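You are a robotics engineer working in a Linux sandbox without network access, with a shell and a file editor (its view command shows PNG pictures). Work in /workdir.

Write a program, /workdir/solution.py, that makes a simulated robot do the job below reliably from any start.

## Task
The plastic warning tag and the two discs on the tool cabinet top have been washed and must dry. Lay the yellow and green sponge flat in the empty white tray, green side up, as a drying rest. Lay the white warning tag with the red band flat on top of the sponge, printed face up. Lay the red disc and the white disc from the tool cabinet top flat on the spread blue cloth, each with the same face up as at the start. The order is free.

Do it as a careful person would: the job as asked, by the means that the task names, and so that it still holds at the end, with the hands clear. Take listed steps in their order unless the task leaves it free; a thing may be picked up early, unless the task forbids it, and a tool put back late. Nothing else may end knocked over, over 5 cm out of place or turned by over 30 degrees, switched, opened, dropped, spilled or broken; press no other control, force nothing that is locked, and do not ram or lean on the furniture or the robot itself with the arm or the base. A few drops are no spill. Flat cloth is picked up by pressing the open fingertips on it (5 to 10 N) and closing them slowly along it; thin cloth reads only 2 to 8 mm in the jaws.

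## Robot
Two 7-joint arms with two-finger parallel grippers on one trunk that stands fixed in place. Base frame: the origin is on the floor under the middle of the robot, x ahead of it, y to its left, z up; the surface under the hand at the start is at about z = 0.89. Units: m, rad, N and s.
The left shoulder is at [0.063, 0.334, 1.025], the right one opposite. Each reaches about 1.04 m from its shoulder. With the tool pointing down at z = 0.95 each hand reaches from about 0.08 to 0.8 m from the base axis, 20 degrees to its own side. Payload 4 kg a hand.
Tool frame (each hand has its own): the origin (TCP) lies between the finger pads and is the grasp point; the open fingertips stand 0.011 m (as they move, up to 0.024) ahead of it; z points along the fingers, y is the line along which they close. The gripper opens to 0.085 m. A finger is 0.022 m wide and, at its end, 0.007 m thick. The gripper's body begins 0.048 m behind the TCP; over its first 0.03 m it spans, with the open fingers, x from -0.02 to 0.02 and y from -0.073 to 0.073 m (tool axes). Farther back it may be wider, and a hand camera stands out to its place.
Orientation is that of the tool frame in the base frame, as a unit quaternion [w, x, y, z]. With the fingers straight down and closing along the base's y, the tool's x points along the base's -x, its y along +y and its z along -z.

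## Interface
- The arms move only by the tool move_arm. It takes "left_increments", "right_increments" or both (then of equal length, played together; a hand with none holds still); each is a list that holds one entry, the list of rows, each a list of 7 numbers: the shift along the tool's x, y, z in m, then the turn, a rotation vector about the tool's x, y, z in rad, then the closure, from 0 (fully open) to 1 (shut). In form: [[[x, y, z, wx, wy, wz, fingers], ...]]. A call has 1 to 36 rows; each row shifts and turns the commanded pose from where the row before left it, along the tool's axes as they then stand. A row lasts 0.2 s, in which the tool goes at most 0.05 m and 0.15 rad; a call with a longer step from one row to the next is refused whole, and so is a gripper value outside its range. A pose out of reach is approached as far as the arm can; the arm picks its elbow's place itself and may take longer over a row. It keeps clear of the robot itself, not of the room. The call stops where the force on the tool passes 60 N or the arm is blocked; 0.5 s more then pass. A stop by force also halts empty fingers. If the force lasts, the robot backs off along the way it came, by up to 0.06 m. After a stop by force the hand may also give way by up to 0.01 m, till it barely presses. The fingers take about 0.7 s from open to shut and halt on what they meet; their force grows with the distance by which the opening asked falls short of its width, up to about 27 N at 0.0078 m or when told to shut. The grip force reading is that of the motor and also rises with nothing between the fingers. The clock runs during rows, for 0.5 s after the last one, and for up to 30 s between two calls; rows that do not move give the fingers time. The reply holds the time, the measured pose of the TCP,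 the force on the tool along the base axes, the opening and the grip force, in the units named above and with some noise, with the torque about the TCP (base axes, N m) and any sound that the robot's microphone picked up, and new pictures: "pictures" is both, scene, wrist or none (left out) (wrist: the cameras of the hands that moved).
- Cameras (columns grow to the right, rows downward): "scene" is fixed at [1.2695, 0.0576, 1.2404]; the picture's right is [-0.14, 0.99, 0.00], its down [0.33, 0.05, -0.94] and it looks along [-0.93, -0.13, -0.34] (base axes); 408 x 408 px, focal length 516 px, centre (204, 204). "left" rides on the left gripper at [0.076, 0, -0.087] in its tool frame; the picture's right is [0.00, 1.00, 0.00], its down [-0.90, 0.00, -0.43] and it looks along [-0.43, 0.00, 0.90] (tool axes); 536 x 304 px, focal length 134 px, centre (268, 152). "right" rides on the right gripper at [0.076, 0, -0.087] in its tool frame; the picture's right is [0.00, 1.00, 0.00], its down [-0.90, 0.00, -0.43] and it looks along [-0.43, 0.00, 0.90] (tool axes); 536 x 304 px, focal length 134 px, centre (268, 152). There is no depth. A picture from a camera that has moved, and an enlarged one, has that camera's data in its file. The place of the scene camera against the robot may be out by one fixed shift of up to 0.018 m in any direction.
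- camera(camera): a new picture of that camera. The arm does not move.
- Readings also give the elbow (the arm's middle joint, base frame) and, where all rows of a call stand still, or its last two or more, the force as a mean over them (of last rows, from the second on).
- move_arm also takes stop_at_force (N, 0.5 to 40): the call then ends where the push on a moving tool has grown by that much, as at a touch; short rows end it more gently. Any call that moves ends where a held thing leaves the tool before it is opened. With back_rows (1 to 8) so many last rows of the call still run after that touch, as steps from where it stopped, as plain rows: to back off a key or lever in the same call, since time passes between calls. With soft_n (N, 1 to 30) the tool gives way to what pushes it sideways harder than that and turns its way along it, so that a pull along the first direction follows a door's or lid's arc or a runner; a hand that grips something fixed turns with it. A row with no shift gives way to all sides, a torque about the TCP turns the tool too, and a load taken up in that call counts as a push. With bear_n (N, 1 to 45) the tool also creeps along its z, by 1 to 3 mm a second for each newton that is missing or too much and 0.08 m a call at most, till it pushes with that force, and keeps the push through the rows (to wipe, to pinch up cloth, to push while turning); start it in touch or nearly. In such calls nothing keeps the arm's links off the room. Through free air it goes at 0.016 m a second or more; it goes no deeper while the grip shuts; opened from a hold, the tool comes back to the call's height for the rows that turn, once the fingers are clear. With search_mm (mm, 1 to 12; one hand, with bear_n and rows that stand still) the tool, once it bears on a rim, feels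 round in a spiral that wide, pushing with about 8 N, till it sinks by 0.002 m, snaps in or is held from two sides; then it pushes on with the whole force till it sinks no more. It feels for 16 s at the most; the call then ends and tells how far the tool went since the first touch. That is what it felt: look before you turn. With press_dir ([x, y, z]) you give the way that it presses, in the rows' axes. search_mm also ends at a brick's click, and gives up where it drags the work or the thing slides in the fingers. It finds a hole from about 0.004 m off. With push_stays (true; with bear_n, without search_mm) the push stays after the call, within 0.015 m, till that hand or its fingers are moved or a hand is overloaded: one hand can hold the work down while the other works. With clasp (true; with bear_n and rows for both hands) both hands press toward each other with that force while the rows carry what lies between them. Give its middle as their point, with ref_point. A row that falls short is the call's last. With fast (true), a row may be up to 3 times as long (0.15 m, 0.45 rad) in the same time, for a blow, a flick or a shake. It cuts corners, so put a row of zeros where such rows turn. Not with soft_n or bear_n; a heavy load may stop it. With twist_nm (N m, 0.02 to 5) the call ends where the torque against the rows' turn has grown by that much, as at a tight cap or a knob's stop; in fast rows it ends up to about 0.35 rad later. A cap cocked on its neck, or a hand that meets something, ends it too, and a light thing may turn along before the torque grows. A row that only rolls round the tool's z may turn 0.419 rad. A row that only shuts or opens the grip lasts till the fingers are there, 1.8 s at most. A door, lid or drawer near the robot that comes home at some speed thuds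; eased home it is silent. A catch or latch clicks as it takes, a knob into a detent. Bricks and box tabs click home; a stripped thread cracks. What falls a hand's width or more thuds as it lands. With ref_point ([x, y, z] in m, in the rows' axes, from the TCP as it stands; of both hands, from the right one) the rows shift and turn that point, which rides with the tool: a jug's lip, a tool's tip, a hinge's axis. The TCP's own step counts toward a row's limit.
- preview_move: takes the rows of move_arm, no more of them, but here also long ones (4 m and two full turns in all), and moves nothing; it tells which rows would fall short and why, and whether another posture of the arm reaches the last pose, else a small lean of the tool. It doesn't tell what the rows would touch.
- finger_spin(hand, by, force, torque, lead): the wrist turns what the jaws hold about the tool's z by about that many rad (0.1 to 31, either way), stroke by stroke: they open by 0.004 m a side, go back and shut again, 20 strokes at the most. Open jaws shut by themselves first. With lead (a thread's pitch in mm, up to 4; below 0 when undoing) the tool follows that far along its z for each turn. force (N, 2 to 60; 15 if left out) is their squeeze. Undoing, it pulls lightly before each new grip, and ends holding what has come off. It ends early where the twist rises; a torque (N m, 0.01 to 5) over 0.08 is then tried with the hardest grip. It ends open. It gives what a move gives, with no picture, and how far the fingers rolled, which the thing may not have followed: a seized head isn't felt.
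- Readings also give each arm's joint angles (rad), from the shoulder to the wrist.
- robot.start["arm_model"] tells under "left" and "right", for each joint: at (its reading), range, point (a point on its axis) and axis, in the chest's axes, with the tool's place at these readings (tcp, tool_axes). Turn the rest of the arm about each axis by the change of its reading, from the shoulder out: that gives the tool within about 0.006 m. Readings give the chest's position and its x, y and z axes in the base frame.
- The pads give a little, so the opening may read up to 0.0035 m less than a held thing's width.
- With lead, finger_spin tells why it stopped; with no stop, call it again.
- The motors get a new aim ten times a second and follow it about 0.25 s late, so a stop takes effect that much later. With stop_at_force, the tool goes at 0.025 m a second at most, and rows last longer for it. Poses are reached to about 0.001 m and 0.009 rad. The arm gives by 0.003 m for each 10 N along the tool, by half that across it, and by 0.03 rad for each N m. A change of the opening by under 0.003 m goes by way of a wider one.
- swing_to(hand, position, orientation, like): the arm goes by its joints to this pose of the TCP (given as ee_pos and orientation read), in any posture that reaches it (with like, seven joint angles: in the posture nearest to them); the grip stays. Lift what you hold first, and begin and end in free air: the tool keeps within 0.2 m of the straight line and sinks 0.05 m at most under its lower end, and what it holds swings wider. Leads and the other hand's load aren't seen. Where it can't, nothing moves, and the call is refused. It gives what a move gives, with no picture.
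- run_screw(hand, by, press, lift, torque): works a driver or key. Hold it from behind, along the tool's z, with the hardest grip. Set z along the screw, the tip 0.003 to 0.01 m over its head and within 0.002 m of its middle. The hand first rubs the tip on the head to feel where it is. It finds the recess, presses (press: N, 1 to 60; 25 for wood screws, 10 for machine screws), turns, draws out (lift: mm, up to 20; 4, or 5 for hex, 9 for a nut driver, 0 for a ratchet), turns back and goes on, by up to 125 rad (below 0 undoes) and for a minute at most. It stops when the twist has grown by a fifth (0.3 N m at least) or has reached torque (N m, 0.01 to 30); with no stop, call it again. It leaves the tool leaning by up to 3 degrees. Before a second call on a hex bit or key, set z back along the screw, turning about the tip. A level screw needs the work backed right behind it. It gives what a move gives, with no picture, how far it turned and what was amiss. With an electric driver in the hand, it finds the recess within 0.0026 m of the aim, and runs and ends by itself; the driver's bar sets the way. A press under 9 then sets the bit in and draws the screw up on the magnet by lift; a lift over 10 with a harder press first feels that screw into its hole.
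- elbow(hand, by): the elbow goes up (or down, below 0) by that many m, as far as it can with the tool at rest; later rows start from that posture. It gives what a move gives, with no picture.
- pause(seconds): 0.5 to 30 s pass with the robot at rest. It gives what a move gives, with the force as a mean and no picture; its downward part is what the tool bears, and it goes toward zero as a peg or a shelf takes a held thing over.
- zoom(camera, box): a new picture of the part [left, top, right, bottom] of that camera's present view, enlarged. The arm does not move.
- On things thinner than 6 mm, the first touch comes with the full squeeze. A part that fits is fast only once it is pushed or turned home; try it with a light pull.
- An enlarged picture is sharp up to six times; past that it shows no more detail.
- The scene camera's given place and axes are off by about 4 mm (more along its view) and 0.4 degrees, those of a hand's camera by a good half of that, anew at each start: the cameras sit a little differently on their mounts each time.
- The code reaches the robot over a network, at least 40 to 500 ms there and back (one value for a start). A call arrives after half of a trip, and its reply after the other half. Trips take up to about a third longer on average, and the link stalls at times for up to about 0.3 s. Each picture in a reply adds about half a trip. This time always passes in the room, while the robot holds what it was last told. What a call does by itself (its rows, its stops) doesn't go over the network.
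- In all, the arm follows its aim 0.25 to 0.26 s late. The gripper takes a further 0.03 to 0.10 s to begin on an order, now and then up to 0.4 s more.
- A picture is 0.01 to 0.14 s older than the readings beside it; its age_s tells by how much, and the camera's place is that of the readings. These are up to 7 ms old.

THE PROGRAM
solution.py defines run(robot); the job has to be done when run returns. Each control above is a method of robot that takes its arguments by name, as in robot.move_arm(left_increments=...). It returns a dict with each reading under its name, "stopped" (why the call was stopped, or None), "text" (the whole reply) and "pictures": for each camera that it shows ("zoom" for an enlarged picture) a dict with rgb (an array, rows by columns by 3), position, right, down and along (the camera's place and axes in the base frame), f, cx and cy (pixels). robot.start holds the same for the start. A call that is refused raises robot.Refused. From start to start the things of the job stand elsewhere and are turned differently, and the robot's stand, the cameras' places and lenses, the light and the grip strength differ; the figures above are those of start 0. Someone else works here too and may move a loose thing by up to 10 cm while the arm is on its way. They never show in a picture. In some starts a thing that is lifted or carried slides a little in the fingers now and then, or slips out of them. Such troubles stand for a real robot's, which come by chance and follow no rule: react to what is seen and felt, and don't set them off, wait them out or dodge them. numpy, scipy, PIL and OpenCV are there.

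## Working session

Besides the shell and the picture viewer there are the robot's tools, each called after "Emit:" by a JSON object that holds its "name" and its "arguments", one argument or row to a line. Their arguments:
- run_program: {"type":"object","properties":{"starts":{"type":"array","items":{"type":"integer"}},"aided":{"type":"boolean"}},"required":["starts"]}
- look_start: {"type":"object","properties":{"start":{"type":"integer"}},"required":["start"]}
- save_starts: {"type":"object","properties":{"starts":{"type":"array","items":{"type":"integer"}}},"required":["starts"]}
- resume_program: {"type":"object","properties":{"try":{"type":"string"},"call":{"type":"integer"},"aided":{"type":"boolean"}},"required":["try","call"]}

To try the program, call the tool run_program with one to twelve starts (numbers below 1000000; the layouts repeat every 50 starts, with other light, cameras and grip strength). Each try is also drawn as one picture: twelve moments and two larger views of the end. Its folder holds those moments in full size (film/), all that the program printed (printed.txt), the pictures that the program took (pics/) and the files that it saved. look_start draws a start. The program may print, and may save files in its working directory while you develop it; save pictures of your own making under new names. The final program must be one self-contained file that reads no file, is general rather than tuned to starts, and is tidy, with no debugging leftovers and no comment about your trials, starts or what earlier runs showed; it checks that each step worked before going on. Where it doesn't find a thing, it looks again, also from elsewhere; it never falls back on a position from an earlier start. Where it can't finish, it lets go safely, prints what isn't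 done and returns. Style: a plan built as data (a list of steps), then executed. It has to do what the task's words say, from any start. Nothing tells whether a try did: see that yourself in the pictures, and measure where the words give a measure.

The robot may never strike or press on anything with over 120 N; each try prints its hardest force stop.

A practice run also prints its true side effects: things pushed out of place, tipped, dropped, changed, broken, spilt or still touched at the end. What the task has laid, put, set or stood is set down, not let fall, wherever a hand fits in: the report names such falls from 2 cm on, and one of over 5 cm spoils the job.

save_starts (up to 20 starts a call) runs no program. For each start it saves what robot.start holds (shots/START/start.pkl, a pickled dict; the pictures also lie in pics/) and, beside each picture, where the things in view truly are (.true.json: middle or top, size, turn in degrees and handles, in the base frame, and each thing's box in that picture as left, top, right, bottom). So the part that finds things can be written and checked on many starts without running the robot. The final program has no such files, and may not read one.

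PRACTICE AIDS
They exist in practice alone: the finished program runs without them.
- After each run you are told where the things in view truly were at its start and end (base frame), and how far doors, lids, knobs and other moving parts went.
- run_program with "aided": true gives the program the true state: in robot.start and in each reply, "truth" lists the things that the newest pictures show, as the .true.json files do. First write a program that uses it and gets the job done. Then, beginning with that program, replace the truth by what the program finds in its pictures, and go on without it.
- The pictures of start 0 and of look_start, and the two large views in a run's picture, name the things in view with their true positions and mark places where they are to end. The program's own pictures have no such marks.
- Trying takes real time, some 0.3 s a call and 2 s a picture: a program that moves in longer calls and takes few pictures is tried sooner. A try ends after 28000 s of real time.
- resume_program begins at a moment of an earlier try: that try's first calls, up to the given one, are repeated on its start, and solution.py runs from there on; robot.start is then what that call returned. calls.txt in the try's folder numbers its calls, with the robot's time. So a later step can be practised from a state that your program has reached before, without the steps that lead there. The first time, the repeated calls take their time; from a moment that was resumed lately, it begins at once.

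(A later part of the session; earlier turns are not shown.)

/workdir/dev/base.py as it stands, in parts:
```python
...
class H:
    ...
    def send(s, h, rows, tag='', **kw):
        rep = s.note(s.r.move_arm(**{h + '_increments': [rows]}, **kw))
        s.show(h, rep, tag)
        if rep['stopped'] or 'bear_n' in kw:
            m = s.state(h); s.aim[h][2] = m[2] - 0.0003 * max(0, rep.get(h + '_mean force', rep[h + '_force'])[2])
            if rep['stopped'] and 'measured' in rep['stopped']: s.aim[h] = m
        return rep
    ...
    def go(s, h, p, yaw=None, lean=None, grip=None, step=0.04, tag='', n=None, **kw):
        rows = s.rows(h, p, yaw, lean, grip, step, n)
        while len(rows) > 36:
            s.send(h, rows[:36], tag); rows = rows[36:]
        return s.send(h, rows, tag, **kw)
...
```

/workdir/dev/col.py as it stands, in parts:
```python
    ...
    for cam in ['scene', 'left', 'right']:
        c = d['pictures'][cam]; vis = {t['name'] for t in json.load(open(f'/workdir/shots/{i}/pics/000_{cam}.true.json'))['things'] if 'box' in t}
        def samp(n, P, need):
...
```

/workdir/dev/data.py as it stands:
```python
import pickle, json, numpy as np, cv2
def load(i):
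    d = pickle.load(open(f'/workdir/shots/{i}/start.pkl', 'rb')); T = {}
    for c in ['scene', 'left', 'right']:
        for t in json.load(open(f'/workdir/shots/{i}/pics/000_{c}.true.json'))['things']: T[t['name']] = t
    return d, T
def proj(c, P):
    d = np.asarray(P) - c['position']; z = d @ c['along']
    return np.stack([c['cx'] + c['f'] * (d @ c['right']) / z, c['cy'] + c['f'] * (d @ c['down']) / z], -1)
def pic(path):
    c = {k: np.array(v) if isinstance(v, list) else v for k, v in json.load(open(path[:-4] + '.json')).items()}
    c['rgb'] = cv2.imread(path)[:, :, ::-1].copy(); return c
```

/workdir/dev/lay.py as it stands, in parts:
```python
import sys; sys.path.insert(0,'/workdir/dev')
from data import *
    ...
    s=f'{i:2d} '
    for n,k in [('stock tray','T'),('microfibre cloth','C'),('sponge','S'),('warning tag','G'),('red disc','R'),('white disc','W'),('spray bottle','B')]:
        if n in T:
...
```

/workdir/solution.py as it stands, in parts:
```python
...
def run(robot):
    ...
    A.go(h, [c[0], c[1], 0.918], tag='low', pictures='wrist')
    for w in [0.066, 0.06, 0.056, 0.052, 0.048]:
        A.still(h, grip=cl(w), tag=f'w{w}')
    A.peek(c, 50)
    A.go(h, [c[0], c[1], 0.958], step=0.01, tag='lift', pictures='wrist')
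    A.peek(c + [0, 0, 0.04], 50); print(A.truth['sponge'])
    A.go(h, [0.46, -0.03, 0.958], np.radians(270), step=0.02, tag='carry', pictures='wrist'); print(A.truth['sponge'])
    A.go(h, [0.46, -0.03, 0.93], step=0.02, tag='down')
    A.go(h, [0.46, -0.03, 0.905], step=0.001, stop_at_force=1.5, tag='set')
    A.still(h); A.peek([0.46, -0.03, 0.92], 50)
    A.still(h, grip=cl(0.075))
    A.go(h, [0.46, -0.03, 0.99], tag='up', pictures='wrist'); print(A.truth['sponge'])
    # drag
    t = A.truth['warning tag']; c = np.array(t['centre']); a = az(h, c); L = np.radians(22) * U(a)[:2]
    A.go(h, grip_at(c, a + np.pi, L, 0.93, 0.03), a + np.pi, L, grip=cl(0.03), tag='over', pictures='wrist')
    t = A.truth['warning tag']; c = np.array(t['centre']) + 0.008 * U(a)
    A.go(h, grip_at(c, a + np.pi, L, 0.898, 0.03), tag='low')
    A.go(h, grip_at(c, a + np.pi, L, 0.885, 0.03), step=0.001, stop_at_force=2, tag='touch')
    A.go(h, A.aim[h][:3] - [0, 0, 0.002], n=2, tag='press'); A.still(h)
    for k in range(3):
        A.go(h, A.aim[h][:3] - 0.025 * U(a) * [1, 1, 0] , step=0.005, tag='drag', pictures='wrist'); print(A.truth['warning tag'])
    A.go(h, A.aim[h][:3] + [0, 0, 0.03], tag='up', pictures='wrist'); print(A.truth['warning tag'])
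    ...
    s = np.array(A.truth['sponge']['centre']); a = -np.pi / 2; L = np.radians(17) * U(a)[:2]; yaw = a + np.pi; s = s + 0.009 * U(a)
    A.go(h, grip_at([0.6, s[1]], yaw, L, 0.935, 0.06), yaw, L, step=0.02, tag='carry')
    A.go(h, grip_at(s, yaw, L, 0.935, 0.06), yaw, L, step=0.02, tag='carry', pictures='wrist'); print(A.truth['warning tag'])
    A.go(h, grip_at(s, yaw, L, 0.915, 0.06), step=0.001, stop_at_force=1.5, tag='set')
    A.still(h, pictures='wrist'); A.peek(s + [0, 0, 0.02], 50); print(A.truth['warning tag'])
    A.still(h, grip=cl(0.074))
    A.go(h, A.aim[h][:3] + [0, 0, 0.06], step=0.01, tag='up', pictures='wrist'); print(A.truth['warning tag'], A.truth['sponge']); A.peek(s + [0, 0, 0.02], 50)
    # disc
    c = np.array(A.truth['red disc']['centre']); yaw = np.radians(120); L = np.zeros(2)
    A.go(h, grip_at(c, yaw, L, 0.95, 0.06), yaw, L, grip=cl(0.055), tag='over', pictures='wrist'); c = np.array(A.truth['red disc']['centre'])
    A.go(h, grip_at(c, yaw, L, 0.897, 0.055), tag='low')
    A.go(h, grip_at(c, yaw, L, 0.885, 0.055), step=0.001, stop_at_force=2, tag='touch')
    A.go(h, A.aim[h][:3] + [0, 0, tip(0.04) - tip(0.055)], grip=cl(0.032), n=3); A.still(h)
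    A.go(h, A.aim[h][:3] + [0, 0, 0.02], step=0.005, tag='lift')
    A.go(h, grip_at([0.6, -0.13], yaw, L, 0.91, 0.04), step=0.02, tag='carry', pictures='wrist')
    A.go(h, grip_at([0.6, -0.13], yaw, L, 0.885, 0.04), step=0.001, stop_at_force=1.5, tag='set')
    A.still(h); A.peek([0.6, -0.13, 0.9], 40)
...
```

```bash
cd /workdir && cat > dev/bot.py <<'E'
import sys; sys.path.insert(0,'/workdir/dev')
from data import *
out=[]
for i in range(40):
    d,T=load(i)
    if 'spray bottle' not in T: continue
    c=d['pictures']['scene']; b=np.array(T['spray bottle']['centre'])
    uv=proj(c,[b[0],b[1],1.0])
    if not(70<uv[0]<338): continue
    n=np.array([-.342,.94,0])
    # vertical plane view through the bottle, along its long axis
    s,z=np.meshgrid(np.arange(-.1,.1,.0006),np.arange(1.14,.87,-.0006))
    P=np.array([b[0],b[1],0])+s[...,None]*n; P[...,2]=z
    m=proj(c,P).astype(np.float32)-0.5
    im=cv2.remap(c['rgb'],m[...,0],m[...,1],cv2.INTER_CUBIC)
    for k in np.arange(-.08,.081,.02):
        x=int((k+.1)/.0006); cv2.line(im,(x,0),(x,449),(255,255,0) if abs(k)<1e-6 else (0,160,255),1)
    for k in np.arange(.89,1.14,.02):
        y=int((1.14-k)/.0006); cv2.line(im,(0,y),(12,y),(255,0,0),1); cv2.putText(im,f'{k:.2f}',(14,y+4),0,.35,(255,0,0))
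    out.append(im); print(i,T['spray bottle']['yaw'],c['position'].round(2))
    if len(out)==4: break
cv2.imwrite('pics/bot.png',np.hstack(out)[...,::-1])
E
python3 dev/bot.py
```

```text
1 -70.0 [ 1.01 -0.49  1.37]
3 -70.0 [ 0.97 -0.52  1.21]
4 -70.0 [ 1.17 -0.29  1.32]
7 -70.0 [0.98 0.54 1.35]
```

View /workdir/pics/bot.png

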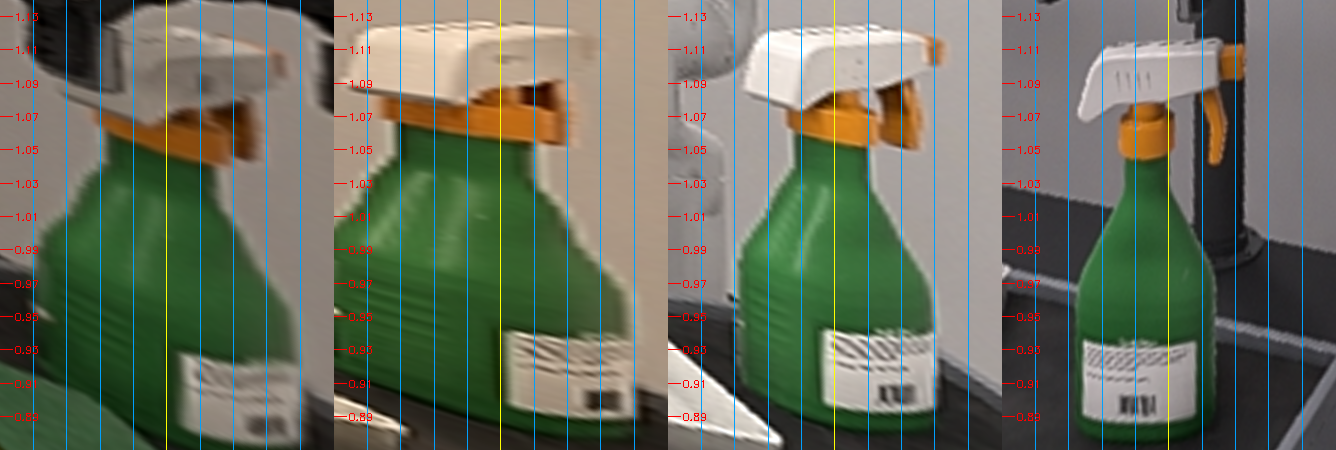

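```bash
cd /workdir && cat > dev/chk.py <<'E'
import sys; sys.path.insert(0,'/workdir/dev')
from data import *
np.set_printoptions(precision=3,suppress=True,linewidth=200)
C=[];S=[];Z=[]
for i in range(40):
    d,T=load(i); C.append(d['chest position'])
    S.append([np.array(d['arm_model'][h]['point'])[1]+d['chest position'] for h in('left','right')])
    if 'microfibre cloth' in T:
        c=np.array(T['microfibre cloth']['corners']); Z.append([np.linalg.norm(c[k,:2]-c[k-1,:2]) for k in range(4)])
print(np.min(C,0),np.max(C,0)); S=np.array(S); print(S.min(0),S.max(0)); print(np.min(Z),np.max(Z))
d,T=load(0); print(d.keys()); m=d['arm_model']['left']; print(np.array(m['point']),np.array(m['range']))
print({k:(v.shape if hasattr(v,'shape') else v) for k,v in d['pictures']['left'].items()})
for i in range(40):
    d,T=load(i); c=np.array(T['sponge']['corners'])[:,:2]-T['sponge']['centre'][:2]
    w,v=np.linalg.eigh(c.T@c); print(i,round(np.degrees(np.arctan2(v[1,1],v[0,1]))%180),end=' | ')
print(); print(sorted({(round(load(i)[0]['pictures']['left']['f'])) for i in range(40)}))
E
python3 dev/chk.py
```

```text
[-0.    -0.     1.025] [0.    0.    1.025]
[[ 0.056  0.334  1.025]
 [ 0.056 -0.335  1.025]] [[ 0.063  0.335  1.025]
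 [ 0.064 -0.334  1.025]]
0.25903088618927284 0.2631216448717209
dict_keys(['stopped', 'text', 't', 'left_ee_pos', 'left_orientation', 'left_force', 'left_torque', 'left_opening', 'left_gripper_force', 'left_joint angles', 'left_elbow', 'right_ee_pos', 'right_orientation', 'right_force', 'right_torque', 'right_opening', 'right_gripper_force', 'right_joint angles', 'right_elbow', 'chest position', 'chest axes', 'pictures', 'arm_model'])
[[ 0.06   0.33  -0.128]
 [ 0.063  0.334  0.   ]
 [ 0.072  0.336  0.21 ]
 [ 0.074  0.326  0.42 ]
 [ 0.248  0.217  0.458]
 [ 0.338  0.165  0.477]
 [ 0.338  0.165  0.31 ]] [[-3.054  3.054]
 [-2.199  2.199]
 [-3.054  3.054]
 [ 0.035  2.531]
 [-3.054  3.054]
 [-2.042  2.042]
 [-3.054  3.054]]
{'position': (3,), 'right': (3,), 'down': (3,), 'along': (3,), 'f': 133.8, 'cx': 268.0, 'cy': 152.0, 'age_s': 0.027, 'rgb': (304, 536, 3)}
0 4 | 1 163 | 2 73 | 3 6 | 4 167 | 5 17 | 6 176 | 7 175 | 8 83 | 9 176 | 10 152 | 11 141 | 12 85 | 13 19 | 14 5 | 15 56 | 16 109 | 17 4 | 18 176 | 19 157 | 20 119 | 21 71 | 22 8 | 23 158 | 24 41 | 25 153 | 26 0 | 27 109 | 28 49 | 29 69 | 30 94 | 31 12 | 32 89 | 33 10 | 34 172 | 35 90 | 36 144 | 37 139 | 38 14 | 39 128 | 
[134]
```

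```bash
mkdir -p /workdir/src && cd /workdir && cat > src/a_model.py <<'E'
"""Lays the washed parts out to dry: the discs on the cloth, the sponge in the tray, the tag on the sponge.

PLAN lists the steps. Each one finds its thing with the hand cameras, chooses a hand and a grip
that reach both ends of the move, looks again from close by, carries the thing low, sets it down
by touch and checks the result in a new picture. A step that did not work is begun anew.

A pose is [x, y, z, yaw, lean]. At yaw 0 the fingers close along the base's y and the hand camera
is on the robot's side; lean tips the fingers away from the camera, about the line of closing.
"""
from dataclasses import dataclass, replace

import cv2
import numpy as np
from scipy.sparse.csgraph import dijkstra
from scipy.spatial.transform import Rotation


# ---------------------------------------------------------------- the job

@dataclass(frozen=True)
class Grip:
    wide: float     # opening on the way down and on letting go
    tight: float    # opening asked for while holding
    held: float     # opening with the thing between the fingers
    lift: float     # height of the fingertips over the thing's underside
    leans: tuple    # leans in degrees, the best first
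    shifts: tuple   # places to grip along the thing, the best first


@dataclass(frozen=True)
class Step:
    thing: str
    onto: str
    grip: Grip
    words: str


DISC_GRIP = Grip(wide=0.056, tight=0.030, held=0.040, lift=0.0, leans=(0, 7, 14, 20), shifts=(0.0,))
SPONGE_GRIP = Grip(wide=0.078, tight=0.048, held=0.050, lift=0.008, leans=(0, 9, 18), shifts=(0.0, 0.012, -0.012))
# Upright pads ride over the thin tag; leaning, their corners catch its edges.
TAG_GRIP = Grip(wide=0.070, tight=0.054, held=0.060, lift=0.0, leans=(17, 20), shifts=(0.0, 0.012, -0.012))

PLAN = [
    Step('red disc', 'cloth', DISC_GRIP, 'the red disc flat on the cloth'),
    Step('white disc', 'cloth', DISC_GRIP, 'the white disc flat on the cloth'),
    Step('sponge', 'tray', SPONGE_GRIP, 'the sponge flat in the tray, green side up'),
    Step('tag', 'sponge', TAG_GRIP, 'the tag flat on the sponge, printed face up'),
]

TOP = 0.89
SIZES = {
    'tray': (0.26, 0.14, 0.03),
    'cloth': (0.26, 0.26, 0.004),
    'sponge': (0.09, 0.06, 0.032),
    'tag': (0.11, 0.06, 0.0015),
    'red disc': (0.04, 0.04, 0.005),
    'white disc': (0.04, 0.04, 0.005),
    'bottle': (0.082, 0.052, 0.225),
}
TRAY_WALL, TRAY_FLOOR = 0.008, 0.003
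UP = np.array([0.0, 0.0, 1.0])


class Setback(Exception):
    """A part of a step did not work; the step has to begin anew."""


def wrap(angle, period=2 * np.pi):
    return (angle + period / 2) % period - period / 2


def heading(yaw):
    """Level unit vectors along the yaw and to its left."""
    cos, sin = np.cos(yaw), np.sin(yaw)
    return np.stack([cos, sin, 0 * cos], -1), np.stack([-sin, cos, 0 * cos], -1)


def turned(offset, yaw):
    ahead, left = heading(yaw)
    return offset[..., 0, None] * ahead + offset[..., 1, None] * left + offset[..., 2, None] * UP


@dataclass(frozen=True)
class Thing:
    name: str
    base: np.ndarray            # middle of the underside
    yaw: float = 0.0            # direction of the long side
    slope: tuple = (0.0, 0.0)   # rise along and across it

    @property
    def size(self):
        return np.array(SIZES[self.name])

    @property
    def round(self):
        return self.name.endswith('disc')

    @property
    def tilt(self):
        return np.hypot(*self.slope)

    @property
    def top(self):
        return self.base[2] + self.size[2]

    @property
    def surface(self):
        """Height at which something laid in or on it rests."""
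        return self.base[2] + TRAY_FLOOR if self.name == 'tray' else self.top

    def world(self, points):
        axes = Rotation.from_euler('ZYX', [self.yaw, -self.slope[0], self.slope[1]]).as_matrix()
        return self.base + np.asarray(points) @ axes.T

    def local(self, points):
        return turned(np.asarray(points) - self.base, -self.yaw)

    def footprint(self):
        """Points round the underside's edge, in the thing's own axes."""
        ring = np.array([(x, y, 0.0) for x in (-1, 0, 1) for y in (-1, 0, 1) if x or y])
        if self.round:
            ring /= np.linalg.norm(ring, axis=1, keepdims=True)
        return ring * self.size / 2

    def margin(self, points):
        """How far within its outline the points lie (below 0 outside)."""
        return (self.size[:2] / 2 - np.abs(self.local(points)[..., :2])).min(-1)

    def boxes(self):
        """The room it takes, as rows [x, y, z, yaw, three half sizes, least gap, ample gap]."""
        length, width, height = self.size / 2
        gaps = (0.001, 0.008)
        if self.name == 'tray':
            wall = TRAY_WALL / 2
            parts = [(side * (length - wall), 0, height, wall, width, height) for side in (-1, 1)]
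            parts += [(0, side * (width - wall), height, length, wall, height) for side in (-1, 1)]
        elif self.name == 'bottle':
            gaps = (0.008, 0.035)
            parts = [(0, 0, 0.055, length, width, 0.055), (0, 0, 0.13, 0.028, 0.02, 0.02),
                     (0.008, 0, 0.188, 0.05, 0.017, 0.038)]
        else:
            parts = [(0, 0, height, length, width, height + self.tilt * length)]
        return [[*self.world(part[:3]), self.yaw, *part[3:], *gaps] for part in parts]
E
cat > src/b_arm.py <<'E'


# ---------------------------------------------------------------- the arms

SHOULDER = np.array([0.06, 0.334, 0.0])
UPPER_ARM, FOREARM, WRIST_TO_TCP = 0.4208, 0.3143, 0.3095
STRETCH = 0.725             # greatest distance of the wrist from the shoulder
FULL_OPENING = 0.0853
PAD_HALF_WIDTH = 0.011
HOVER = 0.06
HIGH = TOP + 0.30           # above everything that stands on the cabinet
FAST, SLOW, GUARDED, FEELING = 0.035, 0.018, 0.004, 0.001   # metres a row

# Balls [x, y, z, radius] in the tool's axes that enclose the gripper's body, the camera and the wrist.
PALM = [(0, 0, -0.085, 0.042), (0, 0, -0.13, 0.045), (0, 0, -0.175, 0.047), (0, 0, -0.22, 0.047),
        (0, 0, -0.265, 0.047), (0, 0, -0.31, 0.055), (-0.038, 0, -0.105, 0.027),
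        (0.074, -0.014, -0.094, 0.024), (0.074, 0.014, -0.094, 0.024),
        (0.058, -0.024, -0.155, 0.028), (0.058, 0.024, -0.155, 0.028)]


def tip_ahead(opening):
    """How far the fingertips stand ahead of the TCP: they swing forward as they close."""
    return np.sqrt(0.0575 ** 2 - (opening / 2 - 0.0055) ** 2) - 0.033


def tool_axes(poses):
    """Matrices whose columns are the tool's x, y and z."""
    ahead, left = heading(poses[..., 3])
    cos, sin = np.cos(poses[..., 4, None]), np.sin(poses[..., 4, None])
    return np.stack([-cos * ahead - sin * UP, left, sin * ahead - cos * UP], -1)


def hand_balls(opening):
    tip, half = tip_ahead(opening), opening / 2
    finger = [(-0.007, half + 0.004, tip - 0.004, 0.004), (0.007, half + 0.004, tip - 0.004, 0.004),
              (0, half + 0.004, tip - 0.02, 0.011), (0, half + 0.012, tip - 0.044, 0.016),
              (0, min(0.054, half + 0.022), -0.058, 0.02)]
    return np.array([(x, side * y, z, radius) for x, y, z, radius in finger for side in (-1, 1)] + PALM)


def raised(pose, by):
    return pose + np.array([0, 0, by, 0, 0])


def fingertip_pose(point, yaw, lean, opening):
    """Poses that bring the lowest corners of the pads to either side of the point."""
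    yaw, lean = np.broadcast_arrays(yaw, lean)
    poses = np.zeros((*np.broadcast_shapes(point.shape[:-1], yaw.shape), 5))
    poses[..., 3], poses[..., 4] = yaw, lean
    corner = np.clip(lean / np.radians(17), -1, 1)[..., None] * 0.007 * heading(yaw)[0]
    poses[..., :3] = (point + corner + PAD_HALF_WIDTH * np.abs(np.sin(lean))[..., None] * UP
                      - tip_ahead(opening) * tool_axes(poses)[..., 2])
    return poses


@dataclass(frozen=True)
class Load:
    """A thing as it sits in the fingers: its place and yaw counted from the TCP and the hand's yaw."""
    thing: Thing

    @classmethod
    def between(cls, thing, pose):
        return cls(replace(thing, base=turned(thing.base - pose[:3], -pose[3]), yaw=thing.yaw - pose[3]))

    def at(self, pose):
        return replace(self.thing, base=pose[:3] + turned(self.thing.base, pose[3]), yaw=self.thing.yaw + pose[3])

    def poses(self, bases, yaws, lean):
        """Poses of the hand that bring the thing to these places and yaws."""
        yaws = yaws - self.thing.yaw
        return np.column_stack([bases - turned(self.thing.base, yaws), yaws, np.full(len(yaws), lean)])


class Arm:
    """Geometry of one arm: what it reaches and what it would touch."""

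    def __init__(self, side, chest):
        self.side = side
        self.sign = 1 if side == 'left' else -1
        self.shoulder = np.asarray(chest) + SHOULDER * [1, self.sign, 1]

    def bearing(self, points):
        return np.arctan2(points[..., 1] - self.shoulder[1], points[..., 0] - self.shoulder[0])

    def unwound(self, poses):
        """The same poses, with the yaw counted so that the wrist's roll never crosses its stop."""
        poses = np.array(poses, float)
        bearing = self.bearing(poses)
        poses[..., 3] = bearing + (poses[..., 3] - bearing) % (2 * np.pi)
        return poses

    def joints(self, poses):
        """Places of the elbow and the wrist, with the elbow up."""
        wrist = poses[..., :3] - WRIST_TO_TCP * tool_axes(poses)[..., 2]
        span = np.linalg.norm(wrist - self.shoulder, axis=-1, keepdims=True)
        along = (wrist - self.shoulder) / span
        across = UP - along[..., 2:] * along
        across /= np.linalg.norm(across, axis=-1, keepdims=True)
        foot = (UPPER_ARM ** 2 - FOREARM ** 2 + span ** 2) / (2 * span)
        return self.shoulder + foot * along + np.sqrt(np.maximum(UPPER_ARM ** 2 - foot ** 2, 0)) * across, wrist

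    def above(self, poses, height=HOVER):
        """Poses higher up, drawn in toward the shoulder where the arm is too short."""
        poses = raised(poses, height)
        span = np.linalg.norm(self.joints(poses)[1] - self.shoulder, axis=-1, keepdims=True)
        poses[..., :3] -= 1.1 * np.maximum(span - STRETCH + 0.001, 0) * heading(self.bearing(poses))[0]
        return poses

    def balls(self, poses, opening, load=None):
        """Centres and radii of balls that enclose the arm, the hand and the underside of its load."""
        hand = hand_balls(opening)
        elbow, wrist = (joint[:, None] for joint in self.joints(poses))
        shares = np.linspace(0.4, 1, 7)[:, None]
        centres = [poses[:, None, :3] + hand[:, :3] @ tool_axes(poses).transpose(0, 2, 1),
                   self.shoulder + shares * (elbow - self.shoulder), wrist + shares * (elbow - wrist) * 0.8]
        radii = [hand[:, 3], np.full(14, 0.05)]
        if load:
            rim = load.thing.world(load.thing.footprint())
            centres.append(poses[:, None, :3] + turned(rim, poses[:, 3, None]))
            radii.append(np.zeros(len(rim)))
        return np.concatenate(centres, 1), np.concatenate(radii)

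    def ease(self, poses, opening, boxes, load=None):
        """For each pose and each limit or box: below 0 it is violated, from 1 on there is ample room."""
        axes = tool_axes(poses)
        elbow, wrist = self.joints(poses)
        span = np.linalg.norm(wrist - self.shoulder, axis=1)
        forearm = np.einsum('nij,ni->nj', axes, (elbow - wrist) / np.linalg.norm(elbow - wrist, axis=1)[:, None])
        bend = np.arccos(np.clip(-forearm[:, 2], -1, 1))
        roll = np.abs(np.arctan2(forearm[:, 1], forearm[:, 0]))
        limits = [(STRETCH - span) / 0.02, (span - 0.28) / 0.05, (1.99 - bend) / 0.1, (bend - 0.3) / 0.2,
                  (roll - 0.35) / 0.3, (np.hypot(*poses[:, :2].T) - 0.28) / 0.04]
        centres, radii = self.balls(poses, opening, load)
        for box in boxes:
            outside = np.abs(turned(centres - box[:3], -box[3])) - box[4:7]
            distance = np.linalg.norm(np.maximum(outside, 0), axis=-1) + np.minimum(outside.max(-1), 0)
            limits.append(((distance - radii).min(1) - box[7]) / (box[8] - box[7]))
        return np.column_stack(limits)

    def strain(self, poses, opening, boxes, load=None):
        """Cost of the poses: 0 with ample room all round, infinite where they cannot be taken."""
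        ease = self.ease(poses, opening, boxes, load)
        return np.where(ease.min(1) < 0, np.inf, ((1 - np.minimum(ease, 1)) ** 2).sum(1))

    def route(self, start, goal, opening, boxes, load=None, lowest=None):
        """The shortest chain of free straight moves from start to goal, or None."""
        random = np.random.default_rng(0)
        ends = np.array([start, goal])
        lowest = ends[:, 2].min() if lowest is None else lowest
        highest = max(ends[:, 2].max(), TOP + 0.065 if load else HIGH)
        vias = [self.above(end, level - end[2]) for end in ends
                for level in np.linspace(ends[:, 2].max(), highest, 4) if level > end[2] + 0.003]
        spread = start + random.random((400, 5)) * (goal - start)
        spread[:, :2] += random.normal(0, 0.08, (400, 2))
        spread[:, 2] = random.uniform(lowest, highest, 400)
        spread[:, 3] += random.normal(0, 0.5, 400)
        spread[:, 4] *= 1 if load else random.random(400) < 0.5
        vias = self.unwound(np.vstack([*vias, spread]))
        for wanted in (0.7, 0.0):
            eases = self.ease(np.vstack([ends, vias]), opening, boxes, load)
            usable = np.flatnonzero(np.r_[True, True, eases[2:].min(1) >= wanted])[:120]
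            nodes, needs = np.vstack([ends, vias])[usable], np.minimum(eases[usable], wanted) - 0.05
            lengths = distance(nodes[:, None], nodes) + 0.03
            for _ in range(600):
                totals, before = dijkstra(lengths, indices=0, return_predecessors=True)
                if np.isinf(totals[1]):
                    break
                chain = [1]
                while chain[0] != 0:
                    chain.insert(0, before[chain[0]])
                blocked = [(a, b) for a, b in zip(chain, chain[1:]) if np.any(
                    self.ease(line(nodes[a], nodes[b], 0.006), opening, boxes, load) < np.minimum(needs[a], needs[b]))]
                if not blocked:
                    return nodes[chain[1:]]
                for a, b in blocked:
                    lengths[a, b] = lengths[b, a] = np.inf
        return None


def distance(a, b):
    """Length of the move between poses, turns counted by the way that the hand's parts go."""
    return np.linalg.norm((a - b) * [1, 1, 1, 0.1, 0.2], axis=-1)


def line(start, goal, step):
    """Poses along the straight move, without the first, at most a step apart and turning in proportion."""
    turn = np.linalg.norm(goal[3:] - start[3:]) / min(0.14, 0.02 + 4 * step)
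    count = max(np.linalg.norm(goal[:3] - start[:3]) / step, turn, 1)
    return np.linspace(start, goal, int(np.ceil(count - 1e-6)) + 1)[1:]


class Hand(Arm):
    """Drives one arm and keeps track of its commanded pose, which the robot's rows count from."""

    def __init__(self, robot, side):
        super().__init__(side, robot.start['chest position'])
        self.robot = robot
        self.reply = robot.start
        self.opening = FULL_OPENING
        self.load = None
        roll = np.pi - self.sign * self.read('joint angles')[6]
        self.pose = self.measured(near=self.bearing(self.read('ee_pos')) + roll)
        self.axes = self.measured_axes()

    def read(self, name):
        return np.asarray(self.reply[f'{self.side}_{name}'], float)

    def measured_axes(self):
        return Rotation.from_quat(np.roll(self.read('orientation'), -1)).as_matrix()

    def measured(self, near=None):
        near = self.pose[3] if near is None else near
        axes = self.measured_axes()
        yaw = near + wrap(np.arctan2(-axes[0, 1], axes[1, 1]) - near)
        return np.array([*self.read('ee_pos'), yaw, np.arctan2(axes[:, 2] @ heading(yaw)[0], -axes[2, 2])])

    def play(self, poses, opening=None, **options):
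        """Goes through the poses; tells whether a touch ended the move before the last one."""
        self.opening = self.opening if opening is None else opening
        for first in range(0, len(poses), 36):
            rows, start = [], self.pose
            for pose in poses[first:first + 36]:
                axes = tool_axes(pose)
                turn = Rotation.from_matrix(self.axes.T @ axes).as_rotvec()
                shift = self.axes.T @ (pose[:3] - self.pose[:3])
                rows.append([*shift.tolist(), *turn.tolist(), max(0.0, 1 - self.opening / FULL_OPENING)])
                self.pose, self.axes = pose, axes
            self.reply = self.robot.move_arm(**{f'{self.side}_increments': [rows]}, **options)
            stop = self.reply['stopped'] or ''
            if 'stop_at_force' in options and stop and 'now the measured' not in stop:
                way = self.pose - start
                share = (self.read('ee_pos') - start[:3]) @ way[:3] / max(way[:3] @ way[:3], 1e-12)
                self.pose = start + np.clip(share, 0, 1) * way
                self.axes = tool_axes(self.pose)
                return True
            if stop or distance(self.measured(), self.pose) > 0.008:
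                self.pose, self.axes = self.measured(), self.measured_axes()
                raise Setback(f'the {self.side} hand ' + (stop or 'fell short of its aim'))
        return False

    def move(self, goal, step, opening=None, **options):
        return self.play(line(self.pose, goal, step), opening, **options)

    def rest(self, opening=None, **options):
        self.play([self.pose] * 3, opening, **options)

    def follow(self, chain, step, opening=None, **options):
        """Follows a route, with a standing row at each corner so that the arm does not cut it."""
        legs = [[*line(a, b, step), b] for a, b in zip([self.pose, *chain], chain)]
        self.play([pose for leg in legs for pose in leg], opening, **options)

    def holds(self, grip):
        return self.read('opening') > grip.held - 0.004 and self.read('gripper_force') > 1.5

    def box(self):
        """The room that this hand takes, as the other one has to keep it free."""
        middle = self.pose[:3] - 0.16 * tool_axes(self.pose)[:, 2]
        return [*middle, self.pose[3], 0.09, 0.07, 0.18, 0.02, 0.05]
E
cat > src/d_job.py <<'E'


# ---------------------------------------------------------------- doing the steps

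@dataclass(frozen=True)
class Grasp:
    hand: Hand
    turn: float     # the hand's yaw, counted from the thing's
    lean: float
    shift: float

    def pose(self, thing, grip, opening):
        point = thing.world([self.shift, 0, 0]) + grip.lift * UP
        return self.hand.unwound(fingertip_pose(point, thing.yaw + self.turn, self.lean, opening))


class Job:
    def __init__(self, robot):
        self.robot = robot
        self.hands = [Hand(robot, side) for side in ('left', 'right')]
        self.things = {}

    # -- looking

    def look(self, *hands):
        """Updates the things from new pictures of these hands' cameras; returns the names of those seen."""
        replies = [self.robot.camera(camera=hand.side) for hand in hands]
        return self.study([View(reply['pictures'][hand.side], self.hands) for hand, reply in zip(hands, replies)])

    def study(self, views):
        seen = find_things(views, self.things, [hand.load.at(hand.measured()) for hand in self.hands if hand.load])
        self.things.update(seen)
        return set(seen)

    def survey(self, needed):
        """Looks over the cabinet top from above, from one place after another until all is found."""
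        for name in needed:
            self.things.pop(name, None)
        for x, y, yaw, lean in OUTLOOKS:
            for hand in self.hands:
                self.travel(hand, hand.unwound([x, hand.sign * y, HIGH, hand.sign * yaw, lean]), FULL_OPENING)
            self.look(*self.hands)
            if all(name in self.things for name in needed):
                return
        raise Setback('not found: ' + ', '.join(name for name in needed if name not in self.things))

    # -- choosing

    def boxes(self, *ignored):
        return [box for name, thing in self.things.items() if name not in ('cloth', *ignored) for box in thing.boxes()]

    def spots(self, step):
        """Where the thing may be laid: places, yaws and a cost for each."""
        target = self.things[step.onto]
        offsets = {'cloth': [(x, y) for x in np.linspace(-0.08, 0.08, 5) for y in np.linspace(-0.08, 0.08, 5)],
                   'tray': [(x, 0) for x in np.linspace(-0.06, 0.06, 5)], 'sponge': [(0, 0)]}[step.onto]
        turns = np.arange(0, 2 * np.pi, np.pi / (6 if step.onto == 'cloth' else 12))
        spots = np.array([(x, y, turn) for x, y in offsets for turn in turns])
        bases = target.base + turned(spots * [1, 1, 0], target.yaw)
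        bases[:, 2] = target.surface
        costs = 4 * np.hypot(spots[:, 0], spots[:, 1])
        if step.onto == 'cloth':
            for name, other in self.things.items():
                if name not in (step.thing, 'cloth'):
                    costs[other.margin(bases) > -0.04] = np.inf
        else:
            costs += 0.5 * np.abs(np.sin(spots[:, 2])) + np.abs(np.sin(2 * spots[:, 2]))
        free = np.isfinite(costs)
        return bases[free], target.yaw + spots[free, 2], costs[free]

    def best_spot(self, step, hand, load, start):
        """Cost and pose of the best way to set the load down, coming from the start pose."""
        bases, yaws, costs = self.spots(step)
        poses = hand.unwound(load.poses(bases, yaws, start[4]))
        boxes = self.boxes(step.thing, 'sponge' if step.onto == 'sponge' else None)
        costs = (costs + 0.5 * distance(poses, start) + hand.strain(poses, step.grip.wide, boxes, load)
                 + 0.5 * hand.strain(hand.above(poses), step.grip.wide, boxes))
        return (costs.min(), poses[costs.argmin()]) if len(costs) else (np.inf, None)

    def best_grasp(self, step, thing):
        """The grasp with most room to spare at both ends of the move, or None."""
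        grip, boxes = step.grip, self.boxes(step.thing)
        turns = np.arange(0, 2 * np.pi, np.pi / 12 if thing.round else np.pi)
        best, least = None, np.inf
        for hand in self.hands:
            for lean in sorted({sign * lean for lean in grip.leans for sign in (-1, 1)}, key=abs):
                grasps = [Grasp(hand, turn, np.radians(lean), shift) for turn in turns for shift in grip.shifts]
                poses = np.array([grasp.pose(thing, grip, grip.wide) for grasp in grasps])
                costs = (hand.strain(poses, grip.wide, boxes) + 0.5 * hand.strain(hand.above(poses), grip.wide, boxes)
                         + 0.3 * distance(poses, hand.pose) + 25 * np.abs([grasp.shift for grasp in grasps])
                         + 0.25 * grip.leans.index(abs(lean)))
                for index in np.argsort(costs)[:2]:
                    if costs[index] < least:
                        pose = grasps[index].pose(thing, grip, grip.held)
                        cost = costs[index] + self.best_spot(step, hand, Load.between(thing, pose), pose)[0]
                        if cost < least:
                            best, least = grasps[index], cost
        return best

    # -- moving

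    def travel(self, hand, goal, opening=None):
        if distance(hand.pose, goal) < 1e-4:
            return
        other = self.hands[hand is self.hands[0]]
        boxes = self.boxes(hand.load and hand.load.thing.name) + [other.box()]
        chain = hand.route(hand.pose, goal, max(hand.opening, opening or 0), boxes, hand.load)
        if chain is None:
            raise Setback(f'no free way for the {hand.side} hand')
        hand.follow(chain, SLOW if hand.load else FAST, opening)

    def park(self, hand):
        self.travel(hand, hand.unwound([0.33, hand.sign * 0.38, HIGH, hand.sign * np.pi / 2, 0]))

    def approach(self, step):
        """Brings the open fingers just over the thing, following it if it has been moved; returns the grasp."""
        grip = step.grip
        for _ in range(6):
            thing = self.things[step.thing]
            grasp = self.best_grasp(step, thing)
            if grasp is None:
                self.draw_nearer(step)
                continue
            hand = grasp.hand
            self.park(self.hands[hand is self.hands[0]])
            self.travel(hand, hand.above(grasp.pose(thing, grip, grip.wide)), grip.wide)
            if not self.stays(hand, thing, 0.015):
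                continue
            thing = self.things[step.thing]
            low = hand.above(grasp.pose(thing, grip, grip.wide), thing.size[2] - grip.lift + 0.008)
            if not hand.move(low, GUARDED, stop_at_force=5) and self.stays(hand, thing, 0.005):
                return grasp
            hand.move(hand.above(hand.pose, 0.04), SLOW)
        raise Setback(f'no good grasp on the {step.thing}')

    def stays(self, hand, thing, tolerance):
        """Looks at the thing again and tells whether it still lies where it did."""
        if thing.name not in self.look(hand):
            raise Setback(f'the {thing.name} is not where it was')
        now, rim = self.things[thing.name], thing.footprint()
        return np.linalg.norm(now.world(rim) - thing.world(rim), axis=1).max() < tolerance

    def pick(self, step, grasp):
        hand, grip, thing = grasp.hand, step.grip, self.things[step.thing]
        goal = grasp.pose(thing, grip, grip.wide)
        hand.move(np.r_[goal[:2], hand.pose[2], goal[3:]], GUARDED)
        if grip.lift:
            if hand.move(raised(goal, tip_ahead(grip.held) - tip_ahead(grip.wide)), GUARDED, stop_at_force=3):
                raise Setback(f'the fingers met something beside the {thing.name}')
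            hand.rest(grip.tight)
        else:
            self.touch(hand, goal, 2)
            hand.move(raised(hand.pose, -0.0015), FEELING)
            back = grasp.pose(thing, grip, grip.held) - goal
            hand.play(np.linspace(hand.pose, hand.pose + back, 4)[1:], grip.tight)
            hand.rest()
        if not hand.holds(grip):
            raise Setback(f'the fingers closed without the {thing.name}')
        hand.load = Load.between(thing, hand.measured())
        hand.move(hand.above(hand.pose, 0.014), GUARDED)
        if not hand.holds(grip):
            raise Setback(f'the {thing.name} was not lifted')

    def touch(self, hand, expected, force):
        """Goes down until the hand is borne at about the expected height."""
        for _ in range(3):
            if not hand.move(np.r_[hand.pose[:2], expected[2] - 0.008, hand.pose[3:]], FEELING, stop_at_force=force):
                raise Setback('nothing was felt where a surface should be')
            if hand.measured()[2] < expected[2] + 0.004:
                return
        raise Setback('the hand met something too early')

    def carry(self, step, hand):
        """Brings the load over its place, following that if it has been moved; returns the pose to set it down."""
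        for _ in range(4):
            goal = self.best_spot(step, hand, hand.load, hand.pose)
            if np.isinf(goal[0]):
                raise Setback(f'no place within reach on the {step.onto}')
            target = self.things[step.onto]
            over = hand.above(goal[1], target.top - target.surface + 0.010)
            if distance(over, hand.pose) < 0.004:
                return goal[1]
            self.travel(hand, over)
            if not hand.holds(step.grip):
                raise Setback(f'the {step.thing} slipped out')
            if step.thing in self.look(hand):
                hand.load = Load.between(self.things[step.thing], hand.measured())
        raise Setback(f'the {step.onto} did not stay in place')

    def put(self, step, hand, goal):
        hand.move(raised(goal, 0.008), GUARDED, stop_at_force=4)
        self.touch(hand, goal, 1.5)
        self.things[step.thing] = hand.load.at(hand.measured())
        hand.load = None
        hand.rest(step.grip.wide)
        hand.move(hand.above(hand.pose), SLOW)
        if step.thing not in self.look(hand) or not self.done(step):
            raise Setback(f'the {step.thing} does not lie as it should')

    def draw_nearer(self, step):
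        raise Setback('out of reach')

    def done(self, step):
        thing, target = self.things.get(step.thing), self.things.get(step.onto)
        if not thing or not target or thing.tilt > 0.12 or abs(thing.base[2] - target.surface) > 0.01:
            return False
        if step.onto == 'sponge':
            return target.margin(thing.base) > 0.015
        return target.margin(thing.world(thing.footprint())).min() > (0.01 if step.onto == 'cloth' else 0.004)

    def recover(self):
        """Sets down whatever is still held and lifts the hands off."""
        for hand in self.hands:
            if hand.load and hand.read('gripper_force') > 1.5:
                hand.move(raised(hand.pose, -0.08), FEELING, stop_at_force=2)
            hand.load = None
            if hand.pose[2] < TOP + HOVER + 0.03:
                hand.rest(min(hand.opening + 0.02, FULL_OPENING))
                hand.move(hand.above(hand.pose, TOP + HOVER + 0.04 - hand.pose[2]), SLOW)

    def do(self, step):
        for _ in range(4):
            try:
                if not self.done(step):
                    grasp = self.approach(step)
                    self.pick(step, grasp)
                    self.put(step, grasp.hand, self.carry(step, grasp.hand))
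                return
            except Setback as setback:
                print(f'{step.thing}: {setback}')
                self.recover()
                self.survey([step.thing, step.onto])

    def execute(self, plan):
        for hand in self.hands:
            hand.move(np.r_[hand.pose[:2], HIGH, hand.pose[3:]], SLOW)
        self.survey(list(SIZES))
        for step in plan:
            self.do(step)
        self.survey([step.thing for step in plan])
        for step in plan:
            print('done:' if self.done(step) else 'NOT done:', step.words)


OUTLOOKS = [(0.50, 0.20, np.pi / 2, 0.0)]


def run(robot):
    Job(robot).execute(PLAN)
E
cat > src/c_vision.py <<'E'


# ---------------------------------------------------------------- seeing

class View:
    def __init__(self, picture, hands):
        self.picture = picture
E
cat > dev/aid.py <<'E'


# ======== development appendix (never part of the final file) ========
import pickle, time
np.set_printoptions(precision=3, suppress=True, linewidth=200)
NAMES = {'stock tray': 'tray', 'microfibre cloth': 'cloth', 'sponge': 'sponge', 'warning tag': 'tag', 'red disc': 'red disc', 'white disc': 'white disc', 'spray bottle': 'bottle'}
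def true_things(truth):
    out = {}
    for t in truth or []:
        n = NAMES.get(t['name'])
        if not n: continue
        c = np.array(t['centre'], float); slope = (0., 0.)
        if 'corners' in t:
            k = np.array(t['corners'])[:, :2]; e = [k[1] - k[0] + k[2] - k[3], k[2] - k[1] + k[3] - k[0]]
            e = max(e, key=np.linalg.norm); yaw = np.arctan2(e[1], e[0])
            c[2] = c[2] - 0.016 if n == 'sponge' else TOP
        else:
            yaw = np.radians(t['yaw']) + {'tag': np.pi / 2, 'bottle': np.pi}.get(n, 0); slope = (np.radians(t.get('tilt', 0)), 0.)
            c[2] = np.mean(t['foot_top_z']) - SIZES[n][2] / 2
            if n.endswith('disc'): yaw = 0.
        out[n] = Thing(n, c, yaw, slope)
    return out
class Spy:
    def __init__(s, robot):
        s.r = robot; s.start = robot.start; s.Refused = robot.Refused; s.truth = {}; s.n = 0; s.log = open('log.txt', 'w'); s.shots = []; s.job = None
    def say(s, *a): print(*a, file=s.log); s.log.flush()
    def __getattr__(s, name):
        def call(**kw):
            rep = getattr(s.r, name)(**kw); s.n += 1
            if rep.get('pictures'): s.truth.update(true_things(rep.get('truth')))
            if name == 'move_arm':
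                import inspect
                who = [f.function for f in inspect.stack()[1:7] if f.function not in ('play', 'move', 'follow', 'rest', 'do', 'execute', 'run')][:2]
                for h in s.job.hands:
                    if h.side + '_increments' in kw:
                        old = h.reply; h.reply = rep; m = h.measured(); roll = h.measured_axes()[2, 1]
                        el = h.read('elbow') - h.joints(m)[0]
                        s.say(f"{s.n:3d} t={rep['t']:5.1f} {'<'.join(who):18s} {h.side[0]} n={len(kw[h.side + '_increments'][0]):2d}", m, 'e', ((m - h.pose) * 1e3).round(0).astype(int), f'roll {roll*1e3:.0f} F', np.array(rep.get(h.side + '_mean force', rep[h.side + '_force'])).round(1), 'w', rep[h.side + '_opening'], 'g', rep[h.side + '_gripper_force'], 'el', (el * 1e3).round(0).astype(int), 'q7 %.2f' % h.read('joint angles')[6], (rep['stopped'] or '')[:60], 'SHORT' if 'out of reach' in rep['text'] else '')
                        h.reply = old
            return rep
        return call
_study = Job.study
def study(self, views):
    spy = self.robot
    held = [h.load.at(h.measured()) for h in self.hands if h.load]
    spy.shots.append(dict(n=spy.n, pics=[v.picture for v in views], hands=[(h.side, h.measured(), float(h.read('opening'))) for h in self.hands], truth={k: (v.base, v.yaw, v.slope) for k, v in spy.truth.items()}, known={k: (v.base, v.yaw, v.slope) for k, v in self.things.items()}, held=[(v.name, v.base, v.yaw) for v in held]))
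    if STUB:
        seen = dict(spy.truth)
        for n, t in seen.items():
            if n in self.things and n != 'bottle': seen[n] = replace(t, yaw=self.things[n].yaw + wrap(t.yaw - self.things[n].yaw, np.pi))
        self.things.update(seen)
    else:
        t0 = time.process_time(); seen = _study(self, views); s = ''
        for n in seen:
            a = self.things[n]
            if n in spy.truth:
                b = spy.truth[n]; s += f" {n[:3]}{((a.base - b.base) * 1e3).round(0).astype(int)}{np.degrees(wrap(a.yaw - b.yaw, np.pi / 2 if n == 'cloth' else np.pi)):.0f}/{np.degrees(a.tilt):.0f}"
            else: s += f" {n[:3]}{a.base}{np.degrees(a.yaw):.0f}/{np.degrees(a.tilt):.0f}"
        spy.say(f'{spy.n:3d} look#{len(spy.shots) - 1} {time.process_time() - t0:.1f}s', s)
    return set(seen)
Job.study = study
def run(robot):
    spy = Spy(robot); job = spy.job = Job(spy)
    try:
        job.execute(globals().get('DEV_PLAN', PLAN))
    finally:
        pickle.dump(spy.shots, open('shots.pkl', 'wb'))
E
cat > dev/build.sh <<'E'
#!/bin/bash
# usage: build.sh final | stub | spy [extra file]
cd /workdir
cat src/a_model.py src/b_arm.py src/c_vision.py src/d_job.py > dev/prog.py
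cp dev/prog.py solution.py
if [ "$1" != final ]; then
  cat dev/aid.py >> solution.py
  [ "$1" = stub ] && echo "STUB = True" >> solution.py || echo "STUB = False" >> solution.py
  [ -n "$2" ] && cat "$2" >> solution.py
fi
python3 -c "import ast;ast.parse(open('solution.py').read())"
E
chmod +x dev/build.sh && dev/build.sh stub && cat > dev/offplan.py <<'E'
import sys,time; sys.path.insert(0,'/workdir/dev')
from data import load
exec(open('/workdir/dev/prog.py').read()); exec(open('/workdir/dev/aid.py').read())
class R:
    pass
for i in map(int,sys.argv[1:]) if len(sys.argv)>1 else range(40):
    d,T=load(i); r=R(); r.start=d; job=Job(r); job.things=true_things(T.values())
    if i==32: job.things['tray']=Thing('tray',np.array([.79,.03,TOP]),np.pi/2); job.things['bottle']=Thing('bottle',np.array([.82,-.24,TOP]),np.radians(-70))
    for h in job.hands: h.pose=h.unwound([.5,h.sign*.2,HIGH,h.sign*np.pi/2,0])
    s=f'{i:2d}'; t0=time.time()
    for st in PLAN:
        th=job.things[st.thing]; g=job.best_grasp(st,th)
        if g is None:
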